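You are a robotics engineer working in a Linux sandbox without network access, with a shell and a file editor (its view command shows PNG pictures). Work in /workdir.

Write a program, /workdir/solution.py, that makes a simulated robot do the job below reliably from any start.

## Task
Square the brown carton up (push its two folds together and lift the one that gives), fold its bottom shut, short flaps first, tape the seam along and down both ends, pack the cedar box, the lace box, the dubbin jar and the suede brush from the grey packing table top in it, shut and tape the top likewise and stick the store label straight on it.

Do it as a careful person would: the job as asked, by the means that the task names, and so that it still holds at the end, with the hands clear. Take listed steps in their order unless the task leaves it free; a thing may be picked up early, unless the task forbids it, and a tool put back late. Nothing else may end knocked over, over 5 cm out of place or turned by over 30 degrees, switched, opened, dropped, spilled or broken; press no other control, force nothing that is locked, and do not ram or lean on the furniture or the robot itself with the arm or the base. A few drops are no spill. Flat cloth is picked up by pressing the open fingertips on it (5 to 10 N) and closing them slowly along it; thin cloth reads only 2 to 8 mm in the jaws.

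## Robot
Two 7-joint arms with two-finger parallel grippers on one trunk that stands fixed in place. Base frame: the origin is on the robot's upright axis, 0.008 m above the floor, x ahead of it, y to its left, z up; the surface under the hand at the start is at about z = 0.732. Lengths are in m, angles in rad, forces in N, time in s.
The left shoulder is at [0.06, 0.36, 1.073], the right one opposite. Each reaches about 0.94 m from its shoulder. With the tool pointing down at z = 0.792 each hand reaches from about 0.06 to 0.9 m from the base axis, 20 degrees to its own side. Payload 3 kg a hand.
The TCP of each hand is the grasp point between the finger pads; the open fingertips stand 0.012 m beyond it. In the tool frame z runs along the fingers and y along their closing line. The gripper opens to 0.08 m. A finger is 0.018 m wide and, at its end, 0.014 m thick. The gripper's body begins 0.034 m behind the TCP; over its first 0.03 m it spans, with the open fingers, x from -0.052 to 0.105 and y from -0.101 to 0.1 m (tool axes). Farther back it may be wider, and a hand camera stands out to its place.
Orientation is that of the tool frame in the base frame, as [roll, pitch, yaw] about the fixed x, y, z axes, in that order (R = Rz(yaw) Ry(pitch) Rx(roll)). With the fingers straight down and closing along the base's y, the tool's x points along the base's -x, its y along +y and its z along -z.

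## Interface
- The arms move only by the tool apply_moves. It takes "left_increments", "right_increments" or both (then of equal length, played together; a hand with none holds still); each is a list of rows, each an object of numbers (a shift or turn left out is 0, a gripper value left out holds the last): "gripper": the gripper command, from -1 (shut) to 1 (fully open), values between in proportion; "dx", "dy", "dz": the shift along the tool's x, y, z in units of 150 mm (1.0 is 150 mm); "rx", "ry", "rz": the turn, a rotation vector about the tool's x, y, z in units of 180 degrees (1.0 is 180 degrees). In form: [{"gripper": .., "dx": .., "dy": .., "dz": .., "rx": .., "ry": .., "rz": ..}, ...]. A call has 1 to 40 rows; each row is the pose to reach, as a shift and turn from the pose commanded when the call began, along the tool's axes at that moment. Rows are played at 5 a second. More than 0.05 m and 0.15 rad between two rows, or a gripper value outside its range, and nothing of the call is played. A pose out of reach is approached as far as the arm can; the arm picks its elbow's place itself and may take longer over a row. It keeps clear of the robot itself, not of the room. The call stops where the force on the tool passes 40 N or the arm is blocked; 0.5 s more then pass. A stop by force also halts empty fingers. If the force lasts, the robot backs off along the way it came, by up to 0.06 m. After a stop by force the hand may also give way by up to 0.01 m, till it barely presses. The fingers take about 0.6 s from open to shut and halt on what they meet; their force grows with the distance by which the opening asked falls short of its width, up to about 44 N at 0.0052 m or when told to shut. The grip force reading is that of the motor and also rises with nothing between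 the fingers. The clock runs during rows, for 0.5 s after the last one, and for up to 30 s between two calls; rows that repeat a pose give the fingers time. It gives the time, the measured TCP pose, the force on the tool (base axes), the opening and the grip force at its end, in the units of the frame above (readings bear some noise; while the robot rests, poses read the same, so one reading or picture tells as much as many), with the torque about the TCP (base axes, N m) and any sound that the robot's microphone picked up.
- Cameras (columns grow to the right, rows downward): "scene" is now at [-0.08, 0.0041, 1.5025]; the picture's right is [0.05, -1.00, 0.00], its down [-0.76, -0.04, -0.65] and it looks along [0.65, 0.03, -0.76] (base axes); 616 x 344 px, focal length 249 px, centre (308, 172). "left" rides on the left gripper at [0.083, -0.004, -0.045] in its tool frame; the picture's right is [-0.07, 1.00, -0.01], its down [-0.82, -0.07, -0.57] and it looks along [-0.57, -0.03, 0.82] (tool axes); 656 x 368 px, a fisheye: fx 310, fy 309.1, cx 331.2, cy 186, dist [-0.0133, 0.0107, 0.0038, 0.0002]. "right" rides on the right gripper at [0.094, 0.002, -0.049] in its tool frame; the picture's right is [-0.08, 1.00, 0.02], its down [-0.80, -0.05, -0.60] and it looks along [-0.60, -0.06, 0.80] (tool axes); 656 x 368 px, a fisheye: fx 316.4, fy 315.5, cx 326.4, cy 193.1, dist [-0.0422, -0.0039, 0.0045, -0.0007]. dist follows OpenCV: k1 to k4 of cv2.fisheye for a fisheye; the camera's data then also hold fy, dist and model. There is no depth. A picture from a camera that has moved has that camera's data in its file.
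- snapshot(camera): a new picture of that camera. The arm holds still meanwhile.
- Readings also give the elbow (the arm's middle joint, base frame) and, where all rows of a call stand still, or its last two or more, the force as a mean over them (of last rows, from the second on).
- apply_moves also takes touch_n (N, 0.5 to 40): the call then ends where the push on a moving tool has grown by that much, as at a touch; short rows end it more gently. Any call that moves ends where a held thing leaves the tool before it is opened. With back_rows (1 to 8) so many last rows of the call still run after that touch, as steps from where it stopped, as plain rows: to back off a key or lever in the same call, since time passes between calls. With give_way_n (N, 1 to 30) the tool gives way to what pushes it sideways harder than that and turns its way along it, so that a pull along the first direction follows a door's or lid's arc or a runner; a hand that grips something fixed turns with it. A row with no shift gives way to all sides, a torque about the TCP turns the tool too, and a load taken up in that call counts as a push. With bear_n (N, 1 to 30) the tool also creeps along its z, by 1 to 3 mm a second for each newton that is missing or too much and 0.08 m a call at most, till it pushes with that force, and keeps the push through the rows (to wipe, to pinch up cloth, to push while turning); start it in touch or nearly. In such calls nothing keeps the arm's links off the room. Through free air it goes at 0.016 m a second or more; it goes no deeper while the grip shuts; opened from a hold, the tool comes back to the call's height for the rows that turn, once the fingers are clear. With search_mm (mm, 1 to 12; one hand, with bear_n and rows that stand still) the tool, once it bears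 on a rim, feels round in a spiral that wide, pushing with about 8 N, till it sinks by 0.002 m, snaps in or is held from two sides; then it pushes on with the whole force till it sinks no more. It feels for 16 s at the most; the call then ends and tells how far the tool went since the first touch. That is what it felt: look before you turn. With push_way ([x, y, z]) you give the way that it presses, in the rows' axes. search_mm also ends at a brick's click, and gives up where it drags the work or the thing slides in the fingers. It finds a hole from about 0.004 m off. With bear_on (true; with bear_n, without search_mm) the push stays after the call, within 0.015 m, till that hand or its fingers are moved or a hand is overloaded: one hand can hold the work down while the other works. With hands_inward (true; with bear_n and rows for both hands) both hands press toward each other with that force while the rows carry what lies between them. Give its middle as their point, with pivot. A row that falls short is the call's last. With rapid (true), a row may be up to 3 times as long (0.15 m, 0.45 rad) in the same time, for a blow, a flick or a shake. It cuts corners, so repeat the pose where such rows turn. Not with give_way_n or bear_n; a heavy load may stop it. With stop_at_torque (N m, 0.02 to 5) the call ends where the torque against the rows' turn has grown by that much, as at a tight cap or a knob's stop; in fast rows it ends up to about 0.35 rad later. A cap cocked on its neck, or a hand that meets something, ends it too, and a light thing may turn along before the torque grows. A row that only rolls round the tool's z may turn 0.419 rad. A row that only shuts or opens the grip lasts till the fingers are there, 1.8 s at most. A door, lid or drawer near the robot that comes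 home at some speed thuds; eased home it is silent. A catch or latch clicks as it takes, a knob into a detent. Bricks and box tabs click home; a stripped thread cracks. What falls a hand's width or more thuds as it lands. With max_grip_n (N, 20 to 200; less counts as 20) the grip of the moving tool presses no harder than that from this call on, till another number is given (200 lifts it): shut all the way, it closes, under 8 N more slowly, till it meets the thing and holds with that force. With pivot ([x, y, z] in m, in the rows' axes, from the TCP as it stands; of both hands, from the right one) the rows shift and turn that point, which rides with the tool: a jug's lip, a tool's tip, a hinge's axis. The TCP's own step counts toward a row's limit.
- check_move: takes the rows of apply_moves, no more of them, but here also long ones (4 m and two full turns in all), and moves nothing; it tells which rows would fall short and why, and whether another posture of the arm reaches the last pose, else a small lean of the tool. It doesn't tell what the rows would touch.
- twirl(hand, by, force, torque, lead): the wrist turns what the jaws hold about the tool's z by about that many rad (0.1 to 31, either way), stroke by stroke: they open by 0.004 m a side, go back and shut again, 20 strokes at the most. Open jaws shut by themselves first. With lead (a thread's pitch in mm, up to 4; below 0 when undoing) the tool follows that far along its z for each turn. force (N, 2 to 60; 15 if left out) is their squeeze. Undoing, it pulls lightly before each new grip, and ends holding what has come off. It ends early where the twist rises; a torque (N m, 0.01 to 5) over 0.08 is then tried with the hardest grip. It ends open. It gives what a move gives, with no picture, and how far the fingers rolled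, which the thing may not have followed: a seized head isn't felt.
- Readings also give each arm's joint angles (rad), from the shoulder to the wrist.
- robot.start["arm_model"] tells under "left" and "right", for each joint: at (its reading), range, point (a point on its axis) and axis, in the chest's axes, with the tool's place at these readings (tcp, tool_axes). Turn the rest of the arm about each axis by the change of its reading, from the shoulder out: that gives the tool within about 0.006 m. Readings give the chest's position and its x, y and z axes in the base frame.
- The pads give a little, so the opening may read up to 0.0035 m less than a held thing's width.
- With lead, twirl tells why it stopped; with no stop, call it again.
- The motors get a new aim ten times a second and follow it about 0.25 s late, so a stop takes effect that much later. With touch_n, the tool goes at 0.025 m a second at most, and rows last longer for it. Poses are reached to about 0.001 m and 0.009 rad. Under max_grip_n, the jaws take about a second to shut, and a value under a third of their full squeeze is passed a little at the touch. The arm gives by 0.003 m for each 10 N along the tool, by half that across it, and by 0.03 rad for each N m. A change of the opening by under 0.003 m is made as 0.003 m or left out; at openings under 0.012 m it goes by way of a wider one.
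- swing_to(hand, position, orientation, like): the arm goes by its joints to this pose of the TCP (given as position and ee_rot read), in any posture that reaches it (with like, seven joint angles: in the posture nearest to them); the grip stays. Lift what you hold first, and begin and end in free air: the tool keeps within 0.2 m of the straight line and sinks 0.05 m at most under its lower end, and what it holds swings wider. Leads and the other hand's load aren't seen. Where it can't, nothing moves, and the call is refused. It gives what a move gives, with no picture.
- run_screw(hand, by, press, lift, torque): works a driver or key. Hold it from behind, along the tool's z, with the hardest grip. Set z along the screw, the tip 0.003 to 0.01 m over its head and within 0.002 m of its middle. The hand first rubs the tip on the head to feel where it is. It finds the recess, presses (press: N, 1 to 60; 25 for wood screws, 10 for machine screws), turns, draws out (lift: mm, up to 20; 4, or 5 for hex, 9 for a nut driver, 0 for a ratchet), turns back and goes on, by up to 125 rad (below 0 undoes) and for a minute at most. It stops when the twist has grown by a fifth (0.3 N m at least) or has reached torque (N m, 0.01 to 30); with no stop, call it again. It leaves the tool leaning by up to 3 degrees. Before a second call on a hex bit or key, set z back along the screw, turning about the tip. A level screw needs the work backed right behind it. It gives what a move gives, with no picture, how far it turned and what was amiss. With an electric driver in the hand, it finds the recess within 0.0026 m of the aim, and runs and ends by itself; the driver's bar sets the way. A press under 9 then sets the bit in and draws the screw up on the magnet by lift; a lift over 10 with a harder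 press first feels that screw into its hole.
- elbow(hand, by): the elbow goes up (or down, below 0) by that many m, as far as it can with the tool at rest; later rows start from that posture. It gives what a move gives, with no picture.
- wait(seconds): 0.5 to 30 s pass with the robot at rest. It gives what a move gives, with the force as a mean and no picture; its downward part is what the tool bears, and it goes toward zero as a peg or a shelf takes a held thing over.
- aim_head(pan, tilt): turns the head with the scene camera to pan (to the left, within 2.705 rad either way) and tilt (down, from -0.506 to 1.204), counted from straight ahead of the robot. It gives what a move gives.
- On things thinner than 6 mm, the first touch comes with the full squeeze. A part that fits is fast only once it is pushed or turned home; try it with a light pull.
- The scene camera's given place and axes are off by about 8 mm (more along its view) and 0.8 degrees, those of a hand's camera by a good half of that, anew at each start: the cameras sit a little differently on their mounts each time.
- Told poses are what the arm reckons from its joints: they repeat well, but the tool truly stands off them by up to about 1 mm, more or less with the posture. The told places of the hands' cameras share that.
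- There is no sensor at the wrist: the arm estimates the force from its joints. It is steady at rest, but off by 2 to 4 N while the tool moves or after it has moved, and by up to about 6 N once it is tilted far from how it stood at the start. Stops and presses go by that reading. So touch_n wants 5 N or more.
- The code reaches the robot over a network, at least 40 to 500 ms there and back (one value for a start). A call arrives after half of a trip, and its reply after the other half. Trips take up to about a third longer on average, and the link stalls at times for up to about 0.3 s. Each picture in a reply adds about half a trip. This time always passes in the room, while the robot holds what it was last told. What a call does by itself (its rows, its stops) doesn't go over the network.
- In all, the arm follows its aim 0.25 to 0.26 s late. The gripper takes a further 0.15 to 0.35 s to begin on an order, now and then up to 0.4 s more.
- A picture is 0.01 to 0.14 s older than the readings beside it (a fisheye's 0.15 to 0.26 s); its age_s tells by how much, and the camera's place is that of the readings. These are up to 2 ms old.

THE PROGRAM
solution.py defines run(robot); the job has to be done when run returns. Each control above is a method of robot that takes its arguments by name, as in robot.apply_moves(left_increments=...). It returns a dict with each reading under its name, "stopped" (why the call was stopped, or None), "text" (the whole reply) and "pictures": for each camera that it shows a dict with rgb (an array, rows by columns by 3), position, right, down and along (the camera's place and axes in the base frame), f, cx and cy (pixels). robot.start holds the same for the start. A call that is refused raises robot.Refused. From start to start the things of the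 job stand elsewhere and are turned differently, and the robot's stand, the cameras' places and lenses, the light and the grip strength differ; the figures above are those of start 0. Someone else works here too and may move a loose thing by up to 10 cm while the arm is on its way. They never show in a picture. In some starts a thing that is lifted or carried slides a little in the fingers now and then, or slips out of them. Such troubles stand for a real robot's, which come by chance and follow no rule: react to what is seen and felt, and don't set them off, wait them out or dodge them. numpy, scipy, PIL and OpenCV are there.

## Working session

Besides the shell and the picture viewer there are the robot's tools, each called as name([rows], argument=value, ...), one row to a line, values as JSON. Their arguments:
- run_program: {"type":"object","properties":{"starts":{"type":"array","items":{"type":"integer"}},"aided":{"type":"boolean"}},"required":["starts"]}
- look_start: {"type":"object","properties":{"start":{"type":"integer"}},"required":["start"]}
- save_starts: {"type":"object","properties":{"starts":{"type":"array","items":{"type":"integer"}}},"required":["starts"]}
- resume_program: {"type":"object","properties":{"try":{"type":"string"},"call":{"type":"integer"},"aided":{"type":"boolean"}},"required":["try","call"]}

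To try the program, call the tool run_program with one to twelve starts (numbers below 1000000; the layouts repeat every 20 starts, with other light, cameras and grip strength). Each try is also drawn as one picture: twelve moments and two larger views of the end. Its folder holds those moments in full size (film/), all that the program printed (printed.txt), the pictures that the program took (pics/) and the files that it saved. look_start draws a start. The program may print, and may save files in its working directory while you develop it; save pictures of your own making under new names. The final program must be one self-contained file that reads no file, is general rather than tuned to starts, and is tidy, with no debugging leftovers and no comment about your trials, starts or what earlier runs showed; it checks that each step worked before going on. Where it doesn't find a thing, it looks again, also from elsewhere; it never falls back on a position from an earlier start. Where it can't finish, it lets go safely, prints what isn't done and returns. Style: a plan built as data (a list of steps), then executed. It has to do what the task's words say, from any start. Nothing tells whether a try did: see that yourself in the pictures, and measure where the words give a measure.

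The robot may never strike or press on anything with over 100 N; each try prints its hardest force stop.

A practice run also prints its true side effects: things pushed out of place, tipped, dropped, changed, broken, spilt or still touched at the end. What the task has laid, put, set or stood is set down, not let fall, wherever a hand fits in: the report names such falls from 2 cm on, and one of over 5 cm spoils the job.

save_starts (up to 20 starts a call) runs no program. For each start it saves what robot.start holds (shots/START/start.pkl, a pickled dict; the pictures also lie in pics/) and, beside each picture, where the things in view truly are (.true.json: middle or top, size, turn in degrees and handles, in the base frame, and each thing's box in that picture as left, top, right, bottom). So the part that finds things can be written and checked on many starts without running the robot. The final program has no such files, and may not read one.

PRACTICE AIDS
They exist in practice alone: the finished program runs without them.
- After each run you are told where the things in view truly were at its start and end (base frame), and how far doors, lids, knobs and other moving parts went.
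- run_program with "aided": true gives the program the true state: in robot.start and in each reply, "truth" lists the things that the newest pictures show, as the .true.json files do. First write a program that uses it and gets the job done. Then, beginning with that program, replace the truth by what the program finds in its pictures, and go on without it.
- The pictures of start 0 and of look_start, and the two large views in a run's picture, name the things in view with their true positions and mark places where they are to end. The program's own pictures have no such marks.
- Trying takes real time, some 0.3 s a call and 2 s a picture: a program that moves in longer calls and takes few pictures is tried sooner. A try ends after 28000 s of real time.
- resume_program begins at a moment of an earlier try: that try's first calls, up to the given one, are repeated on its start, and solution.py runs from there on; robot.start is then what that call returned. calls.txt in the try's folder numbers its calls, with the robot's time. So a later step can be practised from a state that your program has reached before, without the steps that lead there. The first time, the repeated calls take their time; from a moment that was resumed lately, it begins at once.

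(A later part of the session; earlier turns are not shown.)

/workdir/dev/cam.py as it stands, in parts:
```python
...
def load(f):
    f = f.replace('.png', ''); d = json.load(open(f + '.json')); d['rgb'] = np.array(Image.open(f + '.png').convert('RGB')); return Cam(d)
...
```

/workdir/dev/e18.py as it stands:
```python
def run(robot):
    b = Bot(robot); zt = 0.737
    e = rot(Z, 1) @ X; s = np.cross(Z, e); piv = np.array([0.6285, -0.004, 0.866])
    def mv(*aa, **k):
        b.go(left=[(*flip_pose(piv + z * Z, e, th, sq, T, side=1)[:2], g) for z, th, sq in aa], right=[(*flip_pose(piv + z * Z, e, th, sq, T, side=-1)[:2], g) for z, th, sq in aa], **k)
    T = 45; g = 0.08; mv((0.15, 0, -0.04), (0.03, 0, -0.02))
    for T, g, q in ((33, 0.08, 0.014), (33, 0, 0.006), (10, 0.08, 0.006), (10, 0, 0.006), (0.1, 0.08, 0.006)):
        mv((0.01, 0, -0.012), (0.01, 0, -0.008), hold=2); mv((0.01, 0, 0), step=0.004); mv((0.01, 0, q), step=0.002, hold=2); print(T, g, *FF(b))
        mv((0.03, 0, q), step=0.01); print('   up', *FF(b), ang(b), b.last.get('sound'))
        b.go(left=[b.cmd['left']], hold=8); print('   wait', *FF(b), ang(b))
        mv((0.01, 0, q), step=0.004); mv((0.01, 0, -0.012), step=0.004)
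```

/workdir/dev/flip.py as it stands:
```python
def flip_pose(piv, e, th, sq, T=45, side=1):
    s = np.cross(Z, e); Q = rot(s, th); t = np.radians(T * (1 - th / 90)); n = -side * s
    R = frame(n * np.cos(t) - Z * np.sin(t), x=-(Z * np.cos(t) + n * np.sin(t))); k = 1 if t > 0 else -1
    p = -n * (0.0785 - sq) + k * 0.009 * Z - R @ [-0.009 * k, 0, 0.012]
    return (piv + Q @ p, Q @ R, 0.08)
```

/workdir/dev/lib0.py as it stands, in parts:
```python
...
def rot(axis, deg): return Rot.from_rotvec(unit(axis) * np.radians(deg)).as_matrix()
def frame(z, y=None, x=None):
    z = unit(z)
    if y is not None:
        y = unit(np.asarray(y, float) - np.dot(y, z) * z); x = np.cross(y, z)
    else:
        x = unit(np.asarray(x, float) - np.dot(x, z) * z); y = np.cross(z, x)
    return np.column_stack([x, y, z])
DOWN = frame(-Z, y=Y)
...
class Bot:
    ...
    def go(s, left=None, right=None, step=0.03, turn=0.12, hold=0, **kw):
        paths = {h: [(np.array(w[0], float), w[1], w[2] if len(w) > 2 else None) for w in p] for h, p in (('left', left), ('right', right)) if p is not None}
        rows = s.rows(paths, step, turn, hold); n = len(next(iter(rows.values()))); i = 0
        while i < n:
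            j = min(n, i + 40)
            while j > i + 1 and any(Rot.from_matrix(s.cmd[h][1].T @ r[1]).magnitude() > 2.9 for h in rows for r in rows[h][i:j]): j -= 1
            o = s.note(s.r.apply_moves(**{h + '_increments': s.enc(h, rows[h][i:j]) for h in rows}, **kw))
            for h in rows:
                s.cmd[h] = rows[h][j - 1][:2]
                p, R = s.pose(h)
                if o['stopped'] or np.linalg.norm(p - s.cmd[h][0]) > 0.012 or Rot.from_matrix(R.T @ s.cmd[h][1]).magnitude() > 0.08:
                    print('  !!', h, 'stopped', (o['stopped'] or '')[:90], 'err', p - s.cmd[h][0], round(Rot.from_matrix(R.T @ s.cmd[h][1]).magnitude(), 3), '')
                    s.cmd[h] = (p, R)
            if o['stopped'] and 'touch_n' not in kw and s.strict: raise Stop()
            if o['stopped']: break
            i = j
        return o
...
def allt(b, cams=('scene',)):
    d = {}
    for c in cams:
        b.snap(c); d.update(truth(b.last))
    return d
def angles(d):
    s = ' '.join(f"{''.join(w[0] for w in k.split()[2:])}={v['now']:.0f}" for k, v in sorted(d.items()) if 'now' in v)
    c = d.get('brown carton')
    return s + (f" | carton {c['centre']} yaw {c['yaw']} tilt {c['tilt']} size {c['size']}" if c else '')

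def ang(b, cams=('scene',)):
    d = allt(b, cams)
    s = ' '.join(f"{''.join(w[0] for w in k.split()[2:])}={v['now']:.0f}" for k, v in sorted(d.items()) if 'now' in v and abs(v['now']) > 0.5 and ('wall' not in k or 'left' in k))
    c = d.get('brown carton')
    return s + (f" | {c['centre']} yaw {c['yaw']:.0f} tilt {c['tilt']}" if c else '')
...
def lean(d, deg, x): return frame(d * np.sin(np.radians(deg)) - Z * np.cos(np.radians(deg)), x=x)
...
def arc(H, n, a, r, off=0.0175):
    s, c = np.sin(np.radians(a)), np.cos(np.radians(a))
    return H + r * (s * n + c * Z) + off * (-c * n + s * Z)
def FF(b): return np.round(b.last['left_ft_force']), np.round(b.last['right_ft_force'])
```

resume_program(try="029_start14", call=147, aided=true)

```text
start 14: the program crashed; ended at 280 s after 5 calls; force stops 1, the hardest at 45 N; side effects: kit carton is still touched; kit carton back is still touched; picture: runs/032_start14/film.png
truly, at the start (base frame, m): brown carton middle [0.674, 0.004, 0.739], turned -76.0 degrees; cedar box middle [0.731, 0.35, 0.755], turned 171.0 degrees; brown carton inside top [0.631, -0.007, 0.815], turned -76.0 degrees; lace box middle [0.765, 0.243, 0.75], turned 123.0 degrees; dubbin jar middle [0.424, 0.099, 0.759], turned -125.0 degrees; suede brush middle [0.583, 0.23, 0.753], turned -171.0 degrees; store label middle [0.383, -0.528, 0.812], turned -118.0 degrees; brown carton back bottom flap middle [0.624, -0.163, 0.748], turned to 0.0 degrees (shut 90.0, open 0.0); red tape gun middle [0.55, -0.37, 0.766], turned -44.0 degrees; brown carton back wall middle [0.71, -0.142, 0.748], turned to 178.0 degrees (shut 90.0, open 0.0); brown carton left bottom flap middle [0.583, 0.017, 0.745], turned to 0.0 degrees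 (shut 90.0, open 0.0); brown carton left wall middle [0.666, 0.038, 0.745], turned to 2.0 degrees (shut 90.0, open 0.0); brown carton front bottom flap middle [0.588, -0.018, 0.739], turned to 0.0 degrees (shut 90.0, open 0.0); brown carton left top flap middle [0.748, 0.058, 0.745], turned to 0.0 degrees (shut 90.0, open 0.0); brown carton back top flap middle [0.797, -0.12, 0.748], turned to 0.0 degrees (shut 90.0, open 0.0); brown carton front top flap middle [0.76, 0.025, 0.739], turned to 0.0 degrees (shut 90.0, open 0.0)
truly, at the end (base frame, m): brown carton middle [0.628, -0.081, 0.863], turned 1.0 degrees; cedar box middle [0.731, 0.35, 0.755], turned 171.0 degrees; brown carton inside top [0.626, -0.004, 0.908], turned 1.0 degrees; lace box middle [0.765, 0.243, 0.75], turned 123.0 degrees; dubbin jar middle [0.424, 0.099, 0.759], turned -125.0 degrees; suede brush middle [0.583, 0.229, 0.753], turned -171.0 degrees; store label middle [0.383, -0.528, 0.812], turned -118.0 degrees; brown carton back wall middle [0.631, 0.073, 0.863], turned to 92.4 degrees (shut 90.0, open 0.0); brown carton back bottom flap middle [0.632, 0.035, 0.914], turned to 90.3 degrees (shut 90.0, open 0.0); brown carton front bottom flap middle [0.627, -0.042, 0.914], turned to 90.3 degrees (shut 90.0, open 0.0); brown carton left bottom flap middle [0.556, -0.007, 0.91], turned to 90.0 degrees (shut 90.0, open 0.0); brown carton front top flap middle [0.628, -0.08, 0.775], turned to 1.2 degrees (shut 90.0, open 0.0); brown carton back top flap middle [0.631, 0.073, 0.775], turned to 0.2 degrees (shut 90.0, open 0.0); brown carton right wall middle [0.741, -0.001, 0.863], turned to 87.6 degrees (shut 90.0, open 0.0); brown carton left wall middle [0.517, -0.006, 0.863], turned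 to 87.6 degrees (shut 90.0, open 0.0); brown carton right top flap middle [0.741, -0.002, 0.778], turned to 0.0 degrees (shut 90.0, open 0.0)
truly, parts that move: brown carton back bottom flap turns from 90 (shut) to 0 (open) degrees: 0 at the start, 0 to 90.3 on the way, 90.3 at the end; brown carton back wall turns from 90 (shut) to 0 (open) degrees: 178 at the start, 92.4 to 178 on the way, 92.4 at the end; brown carton left bottom flap turns from 90 (shut) to 0 (open) degrees: 0 at the start, 0 to 90 on the way, 90 at the end; brown carton left wall turns from 90 (shut) to 0 (open) degrees: 2 at the start, 2 to 87.6 on the way, 87.6 at the end; brown carton front bottom flap turns from 90 (shut) to 0 (open) degrees: 0 at the start, 0 to 90.3 on the way, 90.3 at the end; brown carton left top flap turns from 90 (shut) to 0 (open) degrees: 0 at the start, 0 to 0 on the way, -0 at the end; brown carton back top flap turns from 90 (shut) to 0 (open) degrees: 0 at the start, 0 to 0.2 on the way, 0.2 at the end; brown carton front top flap turns from 90 (shut) to 0 (open) degrees: 0 at the start, 0 to 1.4 on the way, 1.2 at the end
  !! left stopped  err [0.0027 0.014  0.0005] 0.007 
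  !! right stopped  err [ 0.0033 -0.0139  0.0001] 0.006 
33 0.08 [-1. 25. -0.] [ -0. -22.   2.]
  !! left stopped stopped in row 3 (left hand): the force on the tool passed its limit at 45 N (the readings err [ 0.0025  0.0146 -0.0038] 0.009 
  !! right stopped stopped in row 3 (left hand): the force on the tool passed its limit at 45 N (the readings err [ 0.0037 -0.0136 -0.0045] 0.011 
Traceback (most recent call last):
  File "solution.py", line 125, in run
    mv((0.03, 0, q), step=0.01); print('   up', *FF(b), ang(b), b.last.get('sound'))
    ~~^^^^^^^^^^^^^^^^^^^^^^^^^
  File "solution.py", line 121, in mv
    b.go(left=[(*flip_pose(piv + z * Z, e, th, sq, T, side=1)[:2], g) for z, th, sq in aa], right=[(*flip_pose(piv + z * Z, e, th, sq, T, side=-1)[:2], g) for z, th, sq in aa], **k)
    ~~~~^^^^^^^^^^^^^^^^^^^^^^^^^^^^^^^^^^^^^^^^^^^^^^^^^^^^^^^^^^^^^^^^^^^^^^^^^^^^^^^^^^^^^^^^^^^^^^^^^^^^^^^^^^^^^^^^^^^^^^^^^^^^^^^^^^^^^^^^^^^^^^^^^^^^^^^^^^^^^^^^^^^^^^^^^^^^^
  File "solution.py", line 63, in go
    if o['stopped'] and 'touch_n' not in kw and s.strict: raise Stop()
                                                          ^^^^^^^^^^^^
<run_path>.Stop
```

```bash
cd /workdir/dev; sed -i 's/(33, 0.08, 0.014)/(33, 0.08, 0.0105)/' e18.py; sed -i 's/np.linalg.norm(p - s.cmd\[h\]\[0\]) > 0.012/np.linalg.norm(p - s.cmd[h][0]) > 0.025/' lib0.py; cat lib0.py flip.py e18.py > ../solution.py
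```

```text
(no output)
```

resume_program(try="029_start14", call=147, aided=true)

```text
start 14: the program ran to its end; ended at 330 s after 46 calls; force stops 0; side effects: none; picture: runs/033_start14/film.png
truly, at the start (base frame, m): brown carton middle [0.674, 0.004, 0.739], turned -76.0 degrees; cedar box middle [0.731, 0.35, 0.755], turned 171.0 degrees; brown carton inside top [0.631, -0.007, 0.815], turned -76.0 degrees; lace box middle [0.765, 0.243, 0.75], turned 123.0 degrees; dubbin jar middle [0.424, 0.099, 0.759], turned -125.0 degrees; suede brush middle [0.583, 0.23, 0.753], turned -171.0 degrees; store label middle [0.383, -0.528, 0.812], turned -118.0 degrees; brown carton back bottom flap middle [0.624, -0.163, 0.748], turned to 0.0 degrees (shut 90.0, open 0.0); red tape gun middle [0.55, -0.37, 0.766], turned -44.0 degrees; brown carton back wall middle [0.71, -0.142, 0.748], turned to 178.0 degrees (shut 90.0, open 0.0); brown carton left bottom flap middle [0.583, 0.017, 0.745], turned to 0.0 degrees (shut 90.0, open 0.0); brown carton left wall middle [0.666, 0.038, 0.745], turned to 2.0 degrees (shut 90.0, open 0.0); brown carton front bottom flap middle [0.588, -0.018, 0.739], turned to 0.0 degrees (shut 90.0, open 0.0); brown carton left top flap middle [0.748, 0.058, 0.745], turned to 0.0 degrees (shut 90.0, open 0.0); brown carton back top flap middle [0.797, -0.12, 0.748], turned to 0.0 degrees (shut 90.0, open 0.0); brown carton front top flap middle [0.76, 0.025, 0.739], turned to 0.0 degrees (shut 90.0, open 0.0)
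truly, at the end (base frame, m): brown carton middle [0.627, -0.081, 0.863], turned 1.0 degrees; cedar box middle [0.731, 0.35, 0.755], turned 171.0 degrees; brown carton inside top [0.626, -0.004, 0.908], turned 1.0 degrees; lace box middle [0.765, 0.243, 0.75], turned 123.0 degrees; dubbin jar middle [0.424, 0.099, 0.759], turned -125.0 degrees; suede brush middle [0.583, 0.229, 0.753], turned -171.0 degrees; store label middle [0.383, -0.528, 0.812], turned -118.0 degrees; brown carton back wall middle [0.631, 0.073, 0.863], turned to 92.5 degrees (shut 90.0, open 0.0); brown carton front bottom flap middle [0.627, -0.043, 0.914], turned to 90.2 degrees (shut 90.0, open 0.0); brown carton back bottom flap middle [0.631, 0.035, 0.914], turned to 90.2 degrees (shut 90.0, open 0.0); brown carton front top flap middle [0.627, -0.08, 0.775], turned to 0.7 degrees (shut 90.0, open 0.0); brown carton back top flap middle [0.631, 0.073, 0.775], turned to 0.4 degrees (shut 90.0, open 0.0); brown carton left bottom flap middle [0.555, -0.007, 0.91], turned to 89.9 degrees (shut 90.0, open 0.0); brown carton left wall middle [0.517, -0.006, 0.863], turned to 87.5 degrees (shut 90.0, open 0.0); brown carton left top flap middle [0.517, -0.006, 0.778], turned to -0.0 degrees (shut 90.0, open 0.0); red tape gun middle [0.551, -0.37, 0.766], turned -44.0 degrees
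truly, parts that move: brown carton back bottom flap turns from 90 (shut) to 0 (open) degrees: 0 at the start, 0 to 90.3 on the way, 90.2 at the end; brown carton back wall turns from 90 (shut) to 0 (open) degrees: 178 at the start, 92.4 to 178 on the way, 92.5 at the end; brown carton left bottom flap turns from 90 (shut) to 0 (open) degrees: 0 at the start, 0 to 90 on the way, 89.9 at the end; brown carton left wall turns from 90 (shut) to 0 (open) degrees: 2 at the start, 2 to 87.6 on the way, 87.5 at the end; brown carton front bottom flap turns from 90 (shut) to 0 (open) degrees: 0 at the start, 0 to 90.3 on the way, 90.2 at the end; brown carton left top flap turns from 90 (shut) to 0 (open) degrees: 0 at the start, 0 to 0 on the way, -0 at the end; brown carton back top flap turns from 90 (shut) to 0 (open) degrees: 0 at the start, 0 to 0.4 on the way, 0.4 at the end; brown carton front top flap turns from 90 (shut) to 0 (open) degrees: 0 at the start, 0 to 1.4 on the way, 0.7 at the end
33 0.08 [-0. 17. -1.] [  0. -16.   2.]
   up [-2. 18. -0.] [  1. -19.   2.] bbf=90 fbf=90 ftf=1 lbf=90 lw=88 | [0.628, -0.081, 0.863] yaw 1 tilt 90 None
   wait [-2. 18. -0.] [  1. -19.   2.] bbf=90 fbf=90 ftf=1 lbf=90 lw=88 | [0.628, -0.081, 0.863] yaw 1 tilt 90
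33 0 [-0. 10. -0.] [  1. -10.   3.]
   up [-0. 10. -2.] [ 1. -9.  0.] bbf=90 fbf=90 ftf=1 lbf=90 lw=88 | [0.628, -0.081, 0.863] yaw 1 tilt 90 None
   wait [-0. 10. -2.] [ 1. -9.  0.] bbf=90 fbf=90 ftf=1 lbf=90 lw=88 | [0.628, -0.081, 0.863] yaw 1 tilt 90
10 0.08 [-4. 10.  0.] [  1. -11.   4.]
   up [-1.  9. -4.] [  0. -10.   1.] bbf=90 fbf=90 ftf=1 lbf=90 lw=88 | [0.629, -0.081, 0.883] yaw 1 tilt 91 None
   wait [-2. 10. -2.] [  1. -10.   2.] bbf=90 fbf=90 ftf=1 lbf=90 lw=88 | [0.629, -0.08, 0.883] yaw 1 tilt 90
10 0 [-4. 10.  1.] [ 2. -9.  4.]
   up [-3.  9. -2.] [  0. -11.   2.] bbf=90 fbf=90 ftf=1 lbf=90 lw=88 | [0.629, -0.081, 0.883] yaw 1 tilt 90 None
   wait [-4. 10. -1.] [  0. -11.   2.] bbf=90 fbf=90 ftf=1 lbf=90 lw=88 | [0.629, -0.081, 0.883] yaw 1 tilt 90
0.1 0.08 [-4. 11.  2.] [ -1. -11.   5.]
   up [-2. 12. -2.] [  1. -10.   2.] bbf=90 fbf=90 ftf=1 lbf=90 lw=88 | [0.629, -0.08, 0.882] yaw 1 tilt 90 None
   wait [-2. 12. -2.] [  1. -10.   2.] bbf=90 fbf=90 ftf=1 lbf=90 lw=88 | [0.629, -0.08, 0.882] yaw 1 tilt 90
```

```bash
cd /workdir/dev
cat > e18.py <<'E'
def run(robot):
    b = Bot(robot); zt = 0.737
    e = rot(Z, 1) @ X; s = np.cross(Z, e); piv = np.array([0.6285, -0.004, 0.866])
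    def mv(*aa, **k):
        b.go(left=[(*flip_pose(piv + z * Z, e, th, sq, T, side=1)[:2], g) for z, th, sq in aa], right=[(*flip_pose(piv + z * Z, e, th, sq, T, side=-1)[:2], g) for z, th, sq in aa], **k)
    T = 25; g = 0.08; q = 0.006; mv((0.15, 0, -0.04), (0.03, 0, -0.02))
    for th in (0, 180):
        if th: mv(*[(0.04, t, -0.02) for t in range(0, 181, 30)])
        for T in (28, 24, 20, 16, 13):
            mv((0.01, th, -0.006), step=0.01); mv((0.01, th, q), step=0.003, hold=1)
            mv((0.025, th, q), step=0.008); z = allt(b)['brown carton left wall']['centre'][2]; print(th, T, *FF(b), z)
            mv((0.01, th, q), (0.01, th, -0.006), step=0.005)
            if z > 0.87: break
E
cat lib0.py flip.py e18.py > ../solution.py
```

```text
(no output)
```

resume_program(try="029_start14", call=147, aided=true)

```text
start 14: the program ran to its end; ended at 324 s after 43 calls; force stops 0; side effects: none; picture: runs/034_start14/film.png
truly, at the start (base frame, m): brown carton middle [0.674, 0.004, 0.739], turned -76.0 degrees; cedar box middle [0.731, 0.35, 0.755], turned 171.0 degrees; brown carton inside top [0.631, -0.007, 0.815], turned -76.0 degrees; lace box middle [0.765, 0.243, 0.75], turned 123.0 degrees; dubbin jar middle [0.424, 0.099, 0.759], turned -125.0 degrees; suede brush middle [0.583, 0.23, 0.753], turned -171.0 degrees; store label middle [0.383, -0.528, 0.812], turned -118.0 degrees; brown carton back bottom flap middle [0.624, -0.163, 0.748], turned to 0.0 degrees (shut 90.0, open 0.0); red tape gun middle [0.55, -0.37, 0.766], turned -44.0 degrees; brown carton back wall middle [0.71, -0.142, 0.748], turned to 178.0 degrees (shut 90.0, open 0.0); brown carton left bottom flap middle [0.583, 0.017, 0.745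], turned to 0.0 degrees (shut 90.0, open 0.0); brown carton left wall middle [0.666, 0.038, 0.745], turned to 2.0 degrees (shut 90.0, open 0.0); brown carton front bottom flap middle [0.588, -0.018, 0.739], turned to 0.0 degrees (shut 90.0, open 0.0); brown carton left top flap middle [0.748, 0.058, 0.745], turned to 0.0 degrees (shut 90.0, open 0.0); brown carton back top flap middle [0.797, -0.12, 0.748], turned to 0.0 degrees (shut 90.0, open 0.0); brown carton front top flap middle [0.76, 0.025, 0.739], turned to 0.0 degrees (shut 90.0, open 0.0)
truly, at the end (base frame, m): brown carton middle [0.628, -0.081, 0.863], turned 1.0 degrees; cedar box middle [0.731, 0.35, 0.755], turned 171.0 degrees; brown carton inside top [0.626, -0.004, 0.908], turned 1.0 degrees; lace box middle [0.765, 0.243, 0.75], turned 123.0 degrees; dubbin jar middle [0.424, 0.099, 0.759], turned -125.0 degrees; suede brush middle [0.583, 0.229, 0.753], turned -171.0 degrees; store label middle [0.383, -0.528, 0.812], turned -118.0 degrees; brown carton back wall middle [0.631, 0.073, 0.863], turned to 92.4 degrees (shut 90.0, open 0.0); brown carton front bottom flap middle [0.627, -0.042, 0.914], turned to 90.2 degrees (shut 90.0, open 0.0); brown carton back bottom flap middle [0.631, 0.035, 0.914], turned to 90.2 degrees (shut 90.0, open 0.0); brown carton back top flap middle [0.631, 0.073, 0.775], turned to 0.4 degrees (shut 90.0, open 0.0); brown carton front top flap middle [0.628, -0.08, 0.775], turned to 0.9 degrees (shut 90.0, open 0.0); brown carton left bottom flap middle [0.555, -0.007, 0.91], turned to 89.9 degrees (shut 90.0, open 0.0); brown carton left wall middle [0.517, -0.006, 0.863], turned to 87.6 degrees (shut 90.0, open 0.0); brown carton right wall middle [0.741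, -0.002, 0.863], turned to 87.6 degrees (shut 90.0, open 0.0); brown carton left top flap middle [0.517, -0.006, 0.778], turned to -0.0 degrees (shut 90.0, open 0.0)
truly, parts that move: brown carton back bottom flap turns from 90 (shut) to 0 (open) degrees: 0 at the start, 0 to 90.3 on the way, 90.2 at the end; brown carton back wall turns from 90 (shut) to 0 (open) degrees: 178 at the start, 92.4 to 178 on the way, 92.4 at the end; brown carton left bottom flap turns from 90 (shut) to 0 (open) degrees: 0 at the start, 0 to 90 on the way, 89.9 at the end; brown carton left wall turns from 90 (shut) to 0 (open) degrees: 2 at the start, 2 to 87.6 on the way, 87.6 at the end; brown carton front bottom flap turns from 90 (shut) to 0 (open) degrees: 0 at the start, 0 to 90.3 on the way, 90.2 at the end; brown carton left top flap turns from 90 (shut) to 0 (open) degrees: 0 at the start, 0 to 0 on the way, -0 at the end; brown carton back top flap turns from 90 (shut) to 0 (open) degrees: 0 at the start, 0 to 0.4 on the way, 0.4 at the end; brown carton front top flap turns from 90 (shut) to 0 (open) degrees: 0 at the start, 0 to 1.4 on the way, 0.9 at the end
0 28 [-1. 10.  0.] [ 0. -9.  1.] 0.863
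0 24 [-2. 10. -1.] [  2. -10.   1.] 0.863
0 20 [-3. 12. -2.] [  0. -10.   2.] 0.863
0 16 [-3. 11. -1.] [-1. -9.  3.] 0.878
180 28 [-0. 10. -1.] [  1. -10.   3.] 0.863
180 24 [-1.  9. -2.] [ 1. -9.  1.] 0.863
180 20 [-3. 11. -1.] [  1. -11.   2.] 0.863
180 16 [-2. 11. -2.] [ -1. -10.   3.] 0.878
```

```bash
cd /workdir/dev
cat > flip.py <<'E'
def flip_pose(c, e, th, grip, sq, lift, side, T=13):
    """c: table point under the carton's middle; grip: (along, below the taped face)"""
    s = np.cross(Z, e); Q = rot(s, th); t = np.radians(T * (1 - th / 90)); n = -side * s
    low = 0.1135 * abs(np.sin(np.radians(th))) + 0.0895 * abs(np.cos(np.radians(th)))
    R = frame(n * np.cos(t) - Z * np.sin(t), x=-(Z * np.cos(t) + n * np.sin(t))); k = 1 if t > 0 else -1
    p = grip[0] * e + (0.0895 - grip[1]) * Z - n * (0.0785 - sq) + k * 0.009 * Z - R @ [-0.009 * k, 0, 0.012]
    return (c + (low + lift) * Z + Q @ p, Q @ R, 0.08)
E
cat > e18.py <<'E'
def run(robot):
    b = Bot(robot); zt = 0.737
    e = rot(Z, 1) @ X; s = np.cross(Z, e); c = np.array([0.6285, -0.004, zt])
    def mv(*aa, **k):
        b.go(left=[flip_pose(c, e, th, g, sq, z, 1) for z, th, sq in aa], right=[flip_pose(c, e, th, g, sq, z, -1) for z, th, sq in aa], **k)
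    q = 0.0055; g = (-0.05, 0.025); mv((0.12, 0, -0.04))
    for t0, g in ((0, (-0.05, 0.025)), (90, (-0.05, 0.088))):
        mv((0, t0, -0.015)); mv((0, t0, -0.004), step=0.008); mv((0, t0, q), step=0.003, hold=1); print(*FF(b), ang(b))
        mv(*[(0.015, t, q) for t in range(t0, t0 + 91, 10)], turn=0.1, step=0.02, hold=1); print(*FF(b), ang(b))
        mv((0.005, t0 + 90, q), step=0.005); mv((0, t0 + 90, q), step=0.002, hold=1); print(*FF(b), ang(b), b.last['left_joint angles'], b.last['right_joint angles'])
        mv((0, t0 + 90, -0.015), step=0.005)
    mv((0.02, 180, -0.04), (0.2, 180, -0.1)); b.go(left=[([0.55, 0.25, 1.1], DOWN)], right=[([0.55, -0.25, 1.1], DOWN)]); d = allt(b, ('scene', 'left', 'right')); print(angles(d))
E
cat lib0.py flip.py e18.py > ../solution.py
```

```text
(no output)
```

resume_program(try="029_start14", call=147, aided=true)

```text
start 14: the program ran to its end; ended at 305 s after 26 calls; force stops 0; side effects: none; picture: runs/035_start14/film.png
truly, at the start (base frame, m): brown carton middle [0.674, 0.004, 0.739], turned -76.0 degrees; cedar box middle [0.731, 0.35, 0.755], turned 171.0 degrees; brown carton inside top [0.631, -0.007, 0.815], turned -76.0 degrees; lace box middle [0.765, 0.243, 0.75], turned 123.0 degrees; dubbin jar middle [0.424, 0.099, 0.759], turned -125.0 degrees; suede brush middle [0.583, 0.23, 0.753], turned -171.0 degrees; store label middle [0.383, -0.528, 0.812], turned -118.0 degrees; brown carton back bottom flap middle [0.624, -0.163, 0.748], turned to 0.0 degrees (shut 90.0, open 0.0); red tape gun middle [0.55, -0.37, 0.766], turned -44.0 degrees; brown carton back wall middle [0.71, -0.142, 0.748], turned to 178.0 degrees (shut 90.0, open 0.0); brown carton left bottom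 flap middle [0.583, 0.017, 0.745], turned to 0.0 degrees (shut 90.0, open 0.0); brown carton left wall middle [0.666, 0.038, 0.745], turned to 2.0 degrees (shut 90.0, open 0.0); brown carton front bottom flap middle [0.588, -0.018, 0.739], turned to 0.0 degrees (shut 90.0, open 0.0); brown carton left top flap middle [0.748, 0.058, 0.745], turned to 0.0 degrees (shut 90.0, open 0.0); brown carton back top flap middle [0.797, -0.12, 0.748], turned to 0.0 degrees (shut 90.0, open 0.0); brown carton front top flap middle [0.76, 0.025, 0.739], turned to 0.0 degrees (shut 90.0, open 0.0)
truly, at the end (base frame, m): brown carton middle [0.629, -0.079, 0.789], turned 179.0 degrees; cedar box middle [0.731, 0.35, 0.755], turned 171.0 degrees; lace box middle [0.765, 0.243, 0.75], turned 123.0 degrees; dubbin jar middle [0.424, 0.099, 0.759], turned -125.0 degrees; suede brush middle [0.583, 0.229, 0.753], turned -171.0 degrees; store label middle [0.383, -0.528, 0.812], turned -118.0 degrees; brown carton front top flap middle [0.629, -0.078, 0.878], turned to 1.2 degrees (shut 90.0, open 0.0); brown carton back top flap middle [0.625, 0.074, 0.878], turned to 0.2 degrees (shut 90.0, open 0.0); brown carton right top flap middle [0.516, -0.001, 0.874], turned to 0.0 degrees (shut 90.0, open 0.0); red tape gun middle [0.551, -0.37, 0.766], turned -44.0 degrees; brown carton back wall middle [0.625, 0.074, 0.789], turned to 92.4 degrees (shut 90.0, open 0.0); brown carton left top flap middle [0.739, -0.004, 0.874], turned to -0.0 degrees (shut 90.0, open 0.0); brown carton right wall middle [0.516, -0.001, 0.789], turned to 87.6 degrees (shut 90.0, open 0.0); brown carton front bottom flap middle [0.63, -0.041, 0.739], turned to 90.2 degrees (shut 90.0, open 0.0); brown carton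 back bottom flap middle [0.625, 0.036, 0.739], turned to 90.2 degrees (shut 90.0, open 0.0); brown carton right bottom flap middle [0.554, 0.0, 0.742], turned to 89.9 degrees (shut 90.0, open 0.0)
truly, parts that move: brown carton back bottom flap turns from 90 (shut) to 0 (open) degrees: 0 at the start, 0 to 90.3 on the way, 90.2 at the end; brown carton back wall turns from 90 (shut) to 0 (open) degrees: 178 at the start, 92.4 to 178 on the way, 92.4 at the end; brown carton left bottom flap turns from 90 (shut) to 0 (open) degrees: 0 at the start, 0 to 90 on the way, 89.9 at the end; brown carton left wall turns from 90 (shut) to 0 (open) degrees: 2 at the start, 2 to 87.6 on the way, 87.6 at the end; brown carton front bottom flap turns from 90 (shut) to 0 (open) degrees: 0 at the start, 0 to 90.3 on the way, 90.2 at the end; brown carton left top flap turns from 90 (shut) to 0 (open) degrees: 0 at the start, 0 to 0 on the way, -0 at the end; brown carton back top flap turns from 90 (shut) to 0 (open) degrees: 0 at the start, 0 to 0.2 on the way, 0.2 at the end; brown carton front top flap turns from 90 (shut) to 0 (open) degrees: 0 at the start, 0 to 1.4 on the way, 1.2 at the end
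[-3. 10.  0.] [  1. -10.   4.] bbf=90 fbf=90 ftf=1 lbf=90 lw=88 | [0.628, -0.081, 0.863] yaw 1 tilt 90
[-3.  9. -0.] [ 1. -9.  3.] bbf=90 fbf=90 ftf=1 lbf=90 lw=88 rbf=90 | [0.667, -0.079, 0.868] yaw 174 tilt 90
[-2.  8.  6.] [  1. -12.   9.] bbf=90 fbf=90 ftf=1 lbf=90 lw=88 rbf=90 | [0.667, -0.081, 0.856] yaw 128 tilt 90 [0.332, 0.822, -0.264, 1.703, 1.819, 1.62, -0.913] [-0.007, 0.834, 0.133, 1.656, 1.567, 1.457, -0.92]
[-4. 11.  3.] [  2. -11.   7.] bbf=90 fbf=90 ftf=1 lbf=90 lw=88 rbf=90 | [0.668, -0.077, 0.852] yaw 91 tilt 88
[-6.  9. -0.] [  4. -10.   2.] bbf=90 fbf=90 ftf=1 lbf=90 lw=88 | [0.633, -0.081, 0.804] yaw -180 tilt 90
[-4.  9.  1.] [ 4. -8.  4.] bbf=90 fbf=90 ftf=1 lbf=90 lw=88 | [0.632, -0.081, 0.789] yaw -180 tilt 90 [0.351, 0.866, -0.243, 1.712, 1.707, 1.426, 0.613] [0.056, 0.864, 0.099, 1.681, 1.489, 1.251, 0.621]
bbf=90 btf=0 bw=92 fbf=90 ftf=1 ltf=-0 lw=88 rbf=90 rtf=0 rw=88 | carton [0.629, -0.079, 0.789] yaw 179.0 tilt 90 size [0.22, 0.101, 0.004]
```

```bash
cd /workdir/dev
tail -1 ../runs/035_start14/calls.txt; python - <<'E'
import pickle, numpy as np
from scipy.spatial.transform import Rotation as Rot
for s in range(20):
    S=pickle.load(open(f'/workdir/shots/{s}/start.pkl','rb')); o=[]
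    for h in ('left','right'):
        R=Rot.from_euler('xyz',S[h+'_ee_rot']).as_matrix(); c=S['pictures'][h]
        o.append((1000*R.T@(np.array(c['position'])-S[h+'_position'])).round().astype(int).tolist()+[int(np.degrees(np.arccos((R.T@c['along'])[2]))), int(c['f'])])
    print(s,o,int(S['pictures']['scene']['f']))
E
cat > e19.py <<'E'
def run(robot):
    b = Bot(robot); zt = 0.737
    e = rot(Z, -1) @ X; s = np.cross(Z, e); top = np.array([0.627, -0.0025, zt + 0.1025])
    def P(side, a, r=0.062, off=0.016):
        n = side * s; R = lean(e, 0, n)
        return (arc(top + 0.075 * n, n, a, r, off) + 0.0 * Z, R, 0)
    def mv(aa, **k): b.go(left=[P(1, a, **k) for a in aa], right=[P(-1, a, **k) for a in aa], step=0.012, hold=1)
    mv([0], r=0.16, off=0.018); mv([0], off=0.018); last = 0
    for a in (40, 70, 90, 105):
        mv(list(range(last, a, 15)) + [a]); print(a, *FF(b), ang(b, ('left', 'scene'))); last = int(a * 0.3)
        mv(list(range(a, last, -15)) + [last]); print('   rel', ang(b, ('left', 'scene')))
    mv([last], r=0.16)
    b.go(right=[([0.5, -0.3, 1.1], DOWN)], left=[([0.45, 0.15, 1.0], DOWN, 0.08)])
    p = np.array([0.424, 0.099, 0.781]); R = lean(e, 0, s)
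    b.go(left=[(p + 0.2 * Z, R, 0.08), (p + 0.04 * Z, R, 0.08)]); b.go(left=[(p - 0.002 * Z, R, 0.08)], step=0.01); b.go(left=[(p - 0.002 * Z, R, 0)], hold=4)
    q = top + 0.05 * e + 0.045 * Z
    b.go(left=[(p + 0.26 * Z, R, 0), (q + 0.15 * Z, R, 0), (q, R, 0)], hold=1); print(*FF(b), b.last['left_gripper_width'])
    b.go(left=[(q, R, 0.07)], hold=3); print(b.last['text'][-300:]); b.go(left=[(q + 0.12 * Z, R, 0.07)]); print(allt(b, ('left',)).get('dubbin jar'))
E
cat lib0.py e19.py > ../solution.py
```

```text
173 305.1 s snapshot
0 [[82, -4, -44, 34, 310], [94, 2, -49, 37, 316]] 249
1 [[81, 3, -44, 38, 317], [86, -1, -44, 36, 320]] 251
2 [[84, 5, -44, 30, 310], [89, 1, -44, 33, 299]] 207
3 [[89, -5, -45, 32, 289], [88, 1, -50, 37, 290]] 215
4 [[90, -1, -47, 34, 330], [91, 0, -45, 35, 286]] 249
5 [[85, -4, -47, 34, 312], [95, 4, -48, 36, 304]] 212
6 [[86, 5, -44, 30, 296], [87, -5, -45, 37, 293]] 214
7 [[84, -5, -45, 31, 283], [88, 1, -48, 30, 298]] 220
8 [[92, -1, -46, 35, 281], [85, -6, -45, 32, 287]] 286
9 [[92, 2, -46, 37, 295], [87, 0, -49, 32, 289]] 248
10 [[89, 2, -46, 38, 296], [91, 3, -44, 31, 296]] 238
11 [[87, 2, -49, 29, 302], [88, 2, -46, 37, 310]] 250
12 [[92, -6, -47, 33, 314], [89, -3, -43, 32, 302]] 223
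13 [[92, 1, -48, 35, 302], [93, 4, -49, 34, 298]] 235
14 [[87, -2, -48, 38, 293], [91, -3, -47, 30, 304]] 208
15 [[89, -3, -44, 35, 319], [91, -5, -47, 33, 295]] 263
16 [[84, -3, -45, 37, 308], [83, 6, -43, 34, 302]] 211
17 [[88, 1, -46, 32, 310], [94, 0, -47, 29, 308]] 219
18 [[85, -4, -47, 33, 305], [88, 0, -47, 34, 292]] 262
19 [[84, 4, -46, 32, 292], [85, -2, -44, 35, 299]] 214
```

```bash
cd /workdir/dev; sed -i 's/R = lean(e, 0, n)/R = lean(-n, 8, n)/' e19.py; cat lib0.py e19.py > ../solution.py
```

```text
(no output)
```

resume_program(try="035_start14", call=173, aided=true)

```text
start 14: the program crashed; ended at 352 s after 32 calls; force stops 0; side effects: kit dubbin was dropped, not set down; dubbin jar was let fall 9 cm into its place; picture: runs/036_start14/film.png
truly, at the start (base frame, m): brown carton middle [0.674, 0.004, 0.739], turned -76.0 degrees; cedar box middle [0.731, 0.35, 0.755], turned 171.0 degrees; brown carton inside top [0.631, -0.007, 0.815], turned -76.0 degrees; lace box middle [0.765, 0.243, 0.75], turned 123.0 degrees; dubbin jar middle [0.424, 0.099, 0.759], turned -125.0 degrees; suede brush middle [0.583, 0.23, 0.753], turned -171.0 degrees; store label middle [0.383, -0.528, 0.812], turned -118.0 degrees; brown carton back bottom flap middle [0.624, -0.163, 0.748], turned to 0.0 degrees (shut 90.0, open 0.0); red tape gun middle [0.55, -0.37, 0.766], turned -44.0 degrees; brown carton back wall middle [0.71, -0.142, 0.748], turned to 178.0 degrees (shut 90.0, open 0.0); brown carton left bottom flap middle [0.583, 0.017, 0.745], turned to 0.0 degrees (shut 90.0, open 0.0); brown carton left wall middle [0.666, 0.038, 0.745], turned to 2.0 degrees (shut 90.0, open 0.0); brown carton front bottom flap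 middle [0.588, -0.018, 0.739], turned to 0.0 degrees (shut 90.0, open 0.0); brown carton left top flap middle [0.748, 0.058, 0.745], turned to 0.0 degrees (shut 90.0, open 0.0); brown carton back top flap middle [0.797, -0.12, 0.748], turned to 0.0 degrees (shut 90.0, open 0.0); brown carton front top flap middle [0.76, 0.025, 0.739], turned to 0.0 degrees (shut 90.0, open 0.0)
truly, at the end (base frame, m): brown carton middle [0.631, -0.082, 0.789], turned 178.0 degrees; cedar box middle [0.731, 0.35, 0.755], turned 171.0 degrees; brown carton inside top [0.635, -0.005, 0.745], turned 178.0 degrees; lace box middle [0.765, 0.243, 0.75], turned 123.0 degrees; dubbin jar middle [0.414, 0.092, 0.759], turned -124.0 degrees; suede brush middle [0.583, 0.229, 0.753], turned -171.0 degrees; store label middle [0.383, -0.528, 0.812], turned -118.0 degrees; brown carton right top flap middle [0.52, 0.0, 0.874], turned to -0.0 degrees (shut 90.0, open 0.0); brown carton right wall middle [0.52, 0.0, 0.789], turned to 87.6 degrees (shut 90.0, open 0.0); brown carton back top flap middle [0.633, 0.102, 0.863], turned to -52.9 degrees (shut 90.0, open 0.0); brown carton back wall middle [0.632, 0.072, 0.789], turned to 92.4 degrees (shut 90.0, open 0.0); brown carton right bottom flap middle [0.558, 0.0, 0.742], turned to 89.9 degrees (shut 90.0, open 0.0); brown carton back bottom flap middle [0.63, 0.034, 0.739], turned to 90.2 degrees (shut 90.0, open 0.0); brown carton front top flap middle [0.63, -0.112, 0.863], turned to -52.9 degrees (shut 90.0, open 0.0); brown carton front bottom flap middle [0.633, -0.044, 0.739], turned to 90.2 degrees (shut 90.0, open 0.0); brown carton left top flap middle [0.743, -0.009, 0.874], turned to -0.0 degrees (shut 90.0, open 0.0)
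truly, parts that move: brown carton back bottom flap turns from 90 (shut) to 0 (open) degrees: 0 at the start, 0 to 90.3 on the way, 90.2 at the end; brown carton back wall turns from 90 (shut) to 0 (open) degrees: 178 at the start, 92.4 to 178 on the way, 92.4 at the end; brown carton left bottom flap turns from 90 (shut) to 0 (open) degrees: 0 at the start, 0 to 90 on the way, 89.9 at the end; brown carton left wall turns from 90 (shut) to 0 (open) degrees: 2 at the start, 2 to 87.6 on the way, 87.6 at the end; brown carton front bottom flap turns from 90 (shut) to 0 (open) degrees: 0 at the start, 0 to 90.3 on the way, 90.2 at the end; brown carton left top flap turns from 90 (shut) to 0 (open) degrees: 0 at the start, 0 to 0 on the way, -0 at the end; brown carton back top flap turns from 90 (shut) to 0 (open) degrees: 0 at the start, -102.1 to 0.2 on the way, -52.9 at the end; brown carton front top flap turns from 90 (shut) to 0 (open) degrees: 0 at the start, -102.5 to 1.4 on the way, -52.9 at the end
40 [ 1. -6.  4.] [-1.  6.  5.] bbf=90 btf=-36 fbf=90 ftf=-36 lbf=90 lw=88 rbf=90 | [0.629, -0.08, 0.789] yaw 179 tilt 90
   rel bbf=90 btf=-15 ftf=-15 lbf=90 lw=88 rbf=90 | [0.629, -0.08, 0.789] yaw 179 tilt 90
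70 [ 1. -6.  5.] [0. 5. 5.] bbf=90 btf=-68 ftf=-69 lbf=90 lw=88 rbf=90 | [0.629, -0.08, 0.789] yaw 179 tilt 90
   rel bbf=90 btf=-34 ftf=-34 lbf=90 lw=88 rbf=90 | [0.629, -0.08, 0.789] yaw 179 tilt 90
90 [ 1. -4.  5.] [-2.  4.  4.] bbf=90 btf=-88 ftf=-89 lbf=90 lw=88 rbf=90 | [0.628, -0.08, 0.789] yaw 179 tilt 90
   rel bbf=90 btf=-45 fbf=90 ftf=-45 lbf=90 lw=88 | [0.628, -0.08, 0.789] yaw 179 tilt 90
105 [-1. -1.  6.] [-2.  3.  6.] bbf=90 btf=-102 ftf=-102 lbf=90 lw=88 rbf=90 | [0.628, -0.08, 0.789] yaw 179 tilt 90
   rel bbf=90 btf=-53 fbf=90 ftf=-53 lbf=90 lw=88 | [0.628, -0.08, 0.789] yaw 179 tilt 90
  !! left stopped stopped in row 6 (left hand): the held thing left the tool; the commanded pose is now the  err [-0.2532  0.1022  0.0577] 0.003 
Traceback (most recent call last):
  File "solution.py", line 128, in run
    b.go(left=[(p + 0.26 * Z, R, 0), (q + 0.15 * Z, R, 0), (q, R, 0)], hold=1); print(*FF(b), b.last['left_gripper_width'])
    ~~~~^^^^^^^^^^^^^^^^^^^^^^^^^^^^^^^^^^^^^^^^^^^^^^^^^^^^^^^^^^^^^^^^^^^^^^
  File "solution.py", line 63, in go
    if o['stopped'] and 'touch_n' not in kw and s.strict: raise Stop()
                                                          ^^^^^^^^^^^^
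<run_path>.Stop
```

```bash
cd /workdir/dev
tail -7 ../runs/036_start14/calls.txt; cat > e20.py <<'E'
def run(robot):
    b = Bot(robot); zt = 0.737; b.strict = False
    e = rot(Z, -1) @ X; s = np.cross(Z, e); top = np.array([0.627, -0.0025, zt + 0.1025])
    p = np.array([0.424, 0.099, 0.781]); R = lean(e, 0, s); g = p - 0.018 * Z
    b.go(left=[(p + 0.2 * Z, R, 0.08), (p + 0.04 * Z, R, 0.08)]); b.go(left=[(g, R, 0.08)], step=0.01); b.go(left=[(g, R, 0)], hold=4)
    for z in (0.0, 0.03, 0.06, 0.1, 0.15, 0.26):
        o = b.go(left=[(g + z * Z, R, 0)], step=0.015); print(z, *FF(b), b.last['left_gripper_width'], b.last['left_grasp_force'], allt(b, ('left',))['dubbin jar']['centre'], o['stopped'])
        if o['stopped']: return
    q = top + 0.05 * e + 0.045 * Z
    b.go(left=[(q + 0.15 * Z, R, 0), (q, R, 0)], hold=1); print(*FF(b), b.last['left_gripper_width'], allt(b, ('left',))['dubbin jar']['centre'])
    b.go(left=[(q, R, 0.07)], hold=3); print(b.last['text'][-300:]); b.go(left=[(q + 0.12 * Z, R, 0.07)]); print(allt(b, ('left',)).get('dubbin jar'))
E
cat lib0.py e20.py > ../solution.py
```

```text
199 335.6 s snapshot
200 338.2 s apply_moves
201 341.7 s apply_moves
202 346.3 s apply_moves
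203 347.9 s apply_moves
204 349.9 s apply_moves
205 351.6 s apply_moves
```

resume_program(try="036_start14", call=201, aided=true)

```text
start 14: the program ran to its end; ended at 365 s after 20 calls; force stops 0; side effects: kit dubbin was dropped, not set down; dubbin jar was let fall 11 cm into its place; picture: runs/037_start14/film.png
truly, at the start (base frame, m): brown carton middle [0.674, 0.004, 0.739], turned -76.0 degrees; cedar box middle [0.731, 0.35, 0.755], turned 171.0 degrees; brown carton inside top [0.631, -0.007, 0.815], turned -76.0 degrees; lace box middle [0.765, 0.243, 0.75], turned 123.0 degrees; dubbin jar middle [0.424, 0.099, 0.759], turned -125.0 degrees; suede brush middle [0.583, 0.23, 0.753], turned -171.0 degrees; store label middle [0.383, -0.528, 0.812], turned -118.0 degrees; brown carton back bottom flap middle [0.624, -0.163, 0.748], turned to 0.0 degrees (shut 90.0, open 0.0); red tape gun middle [0.55, -0.37, 0.766], turned -44.0 degrees; brown carton back wall middle [0.71, -0.142, 0.748], turned to 178.0 degrees (shut 90.0, open 0.0); brown carton left bottom flap middle [0.583, 0.017, 0.745], turned to 0.0 degrees (shut 90.0, open 0.0); brown carton left wall middle [0.666, 0.038, 0.745], turned to 2.0 degrees (shut 90.0, open 0.0); brown carton front bottom flap middle [0.588, -0.018, 0.739], turned to 0.0 degrees (shut 90.0, open 0.0); brown carton left top flap middle [0.748, 0.058, 0.745], turned to 0.0 degrees (shut 90.0, open 0.0); brown carton back top flap middle [0.797, -0.12, 0.748], turned to 0.0 degrees (shut 90.0, open 0.0); brown carton front top flap middle [0.76, 0.025, 0.739], turned to 0.0 degrees (shut 90.0, open 0.0)
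truly, at the end (base frame, m): brown carton middle [0.632, -0.082, 0.79], turned 178.0 degrees; cedar box middle [0.731, 0.35, 0.755], turned 171.0 degrees; brown carton inside top [0.635, -0.005, 0.745], turned 178.0 degrees; lace box middle [0.765, 0.243, 0.75], turned 123.0 degrees; dubbin jar middle [0.677, -0.004, 0.766], turned -125.0 degrees; suede brush middle [0.583, 0.229, 0.753], turned -171.0 degrees; store label middle [0.383, -0.528, 0.812], turned -118.0 degrees; brown carton left top flap middle [0.744, -0.01, 0.874], turned to 0.0 degrees (shut 90.0, open 0.0); brown carton back top flap middle [0.634, 0.102, 0.863], turned to -52.7 degrees (shut 90.0, open 0.0); brown carton front top flap middle [0.631, -0.112, 0.863], turned to -52.8 degrees (shut 90.0, open 0.0); brown carton right top flap middle [0.52, 0.0, 0.874], turned to -0.0 degrees (shut 90.0, open 0.0); brown carton left wall middle [0.744, -0.01, 0.789], turned to 87.6 degrees (shut 90.0, open 0.0); brown carton back wall middle [0.633, 0.072, 0.789], turned to 92.4 degrees (shut 90.0, open 0.0); brown carton left bottom flap middle [0.706, -0.01, 0.742], turned to 89.7 degrees (shut 90.0, open 0.0); brown carton right wall middle [0.521, 0.0, 0.789], turned to 87.6 degrees (shut 90.0, open 0.0); brown carton front bottom flap middle [0.634, -0.044, 0.739], turned to 89.9 degrees (shut 90.0, open 0.0)
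truly, parts that move: brown carton back bottom flap turns from 90 (shut) to 0 (open) degrees: 0 at the start, 0 to 90.2 on the way, 89.9 at the end; brown carton back wall turns from 90 (shut) to 0 (open) degrees: 178 at the start, 92.4 to 178 on the way, 92.4 at the end; brown carton left bottom flap turns from 90 (shut) to 0 (open) degrees: 0 at the start, 0 to 89.9 on the way, 89.7 at the end; brown carton left wall turns from 90 (shut) to 0 (open) degrees: 2 at the start, 2 to 87.6 on the way, 87.6 at the end; brown carton front bottom flap turns from 90 (shut) to 0 (open) degrees: 0 at the start, 0 to 90.2 on the way, 89.9 at the end; brown carton left top flap turns from 90 (shut) to 0 (open) degrees: 0 at the start, 0 to 0 on the way, 0 at the end; brown carton back top flap turns from 90 (shut) to 0 (open) degrees: 0 at the start, -102.1 to 0.2 on the way, -52.7 at the end; brown carton front top flap turns from 90 (shut) to 0 (open) degrees: 0 at the start, -102.5 to 1.2 on the way, -52.8 at the end
0.0 [ 0. -1.  0.] [-2. -0.  0.] 0.0512 43.6 [0.425, 0.099, 0.759] None
0.03 [-0. -1. -1.] [-2. -0.  0.] 0.0512 44.3 [0.425, 0.099, 0.789] None
0.06 [ 1.  1. -1.] [-2. -0. -0.] 0.0512 44.5 [0.425, 0.099, 0.819] None
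0.1 [-0.  1. -2.] [-0. -1.  1.] 0.0512 44.2 [0.425, 0.099, 0.859] None
0.15 [ 1.  0. -2.] [-1. -2. -1.] 0.0512 43.7 [0.424, 0.098, 0.909] None
0.26 [ 1. -0. -1.] [-2.  0.  1.] 0.0512 44.1 [0.425, 0.098, 1.019] None
[ 1.  1. -1.] [-0.  0. -0.] 0.0512 [0.677, -0.004, 0.881]
0.042, -0.339, 0.086, 2.354, 0.03, 1.122, 0.105]
right_elbow: [0.0319, -0.3541, 1.3981]
left joints allow a turn about the tool's z of: [2.967, -3.491]
chest position: [-0.0001, 0.0001, 1.073]
chest axes: [[1.0, 0.0, 0.0], [0.0, 1.0, 0.0], [0.0, 0.0, 1.0]]
head pan, tilt: [-0.152, 0.862]
heard: thud
{'name': 'dubbin jar', 'centre': [0.677, -0.004, 0.766], 'size': [0.052, 0.052, 0.044], 'yaw': -125.0, 'tilt': 0, 'foot_top_z': [0.744, 0.789]}
```

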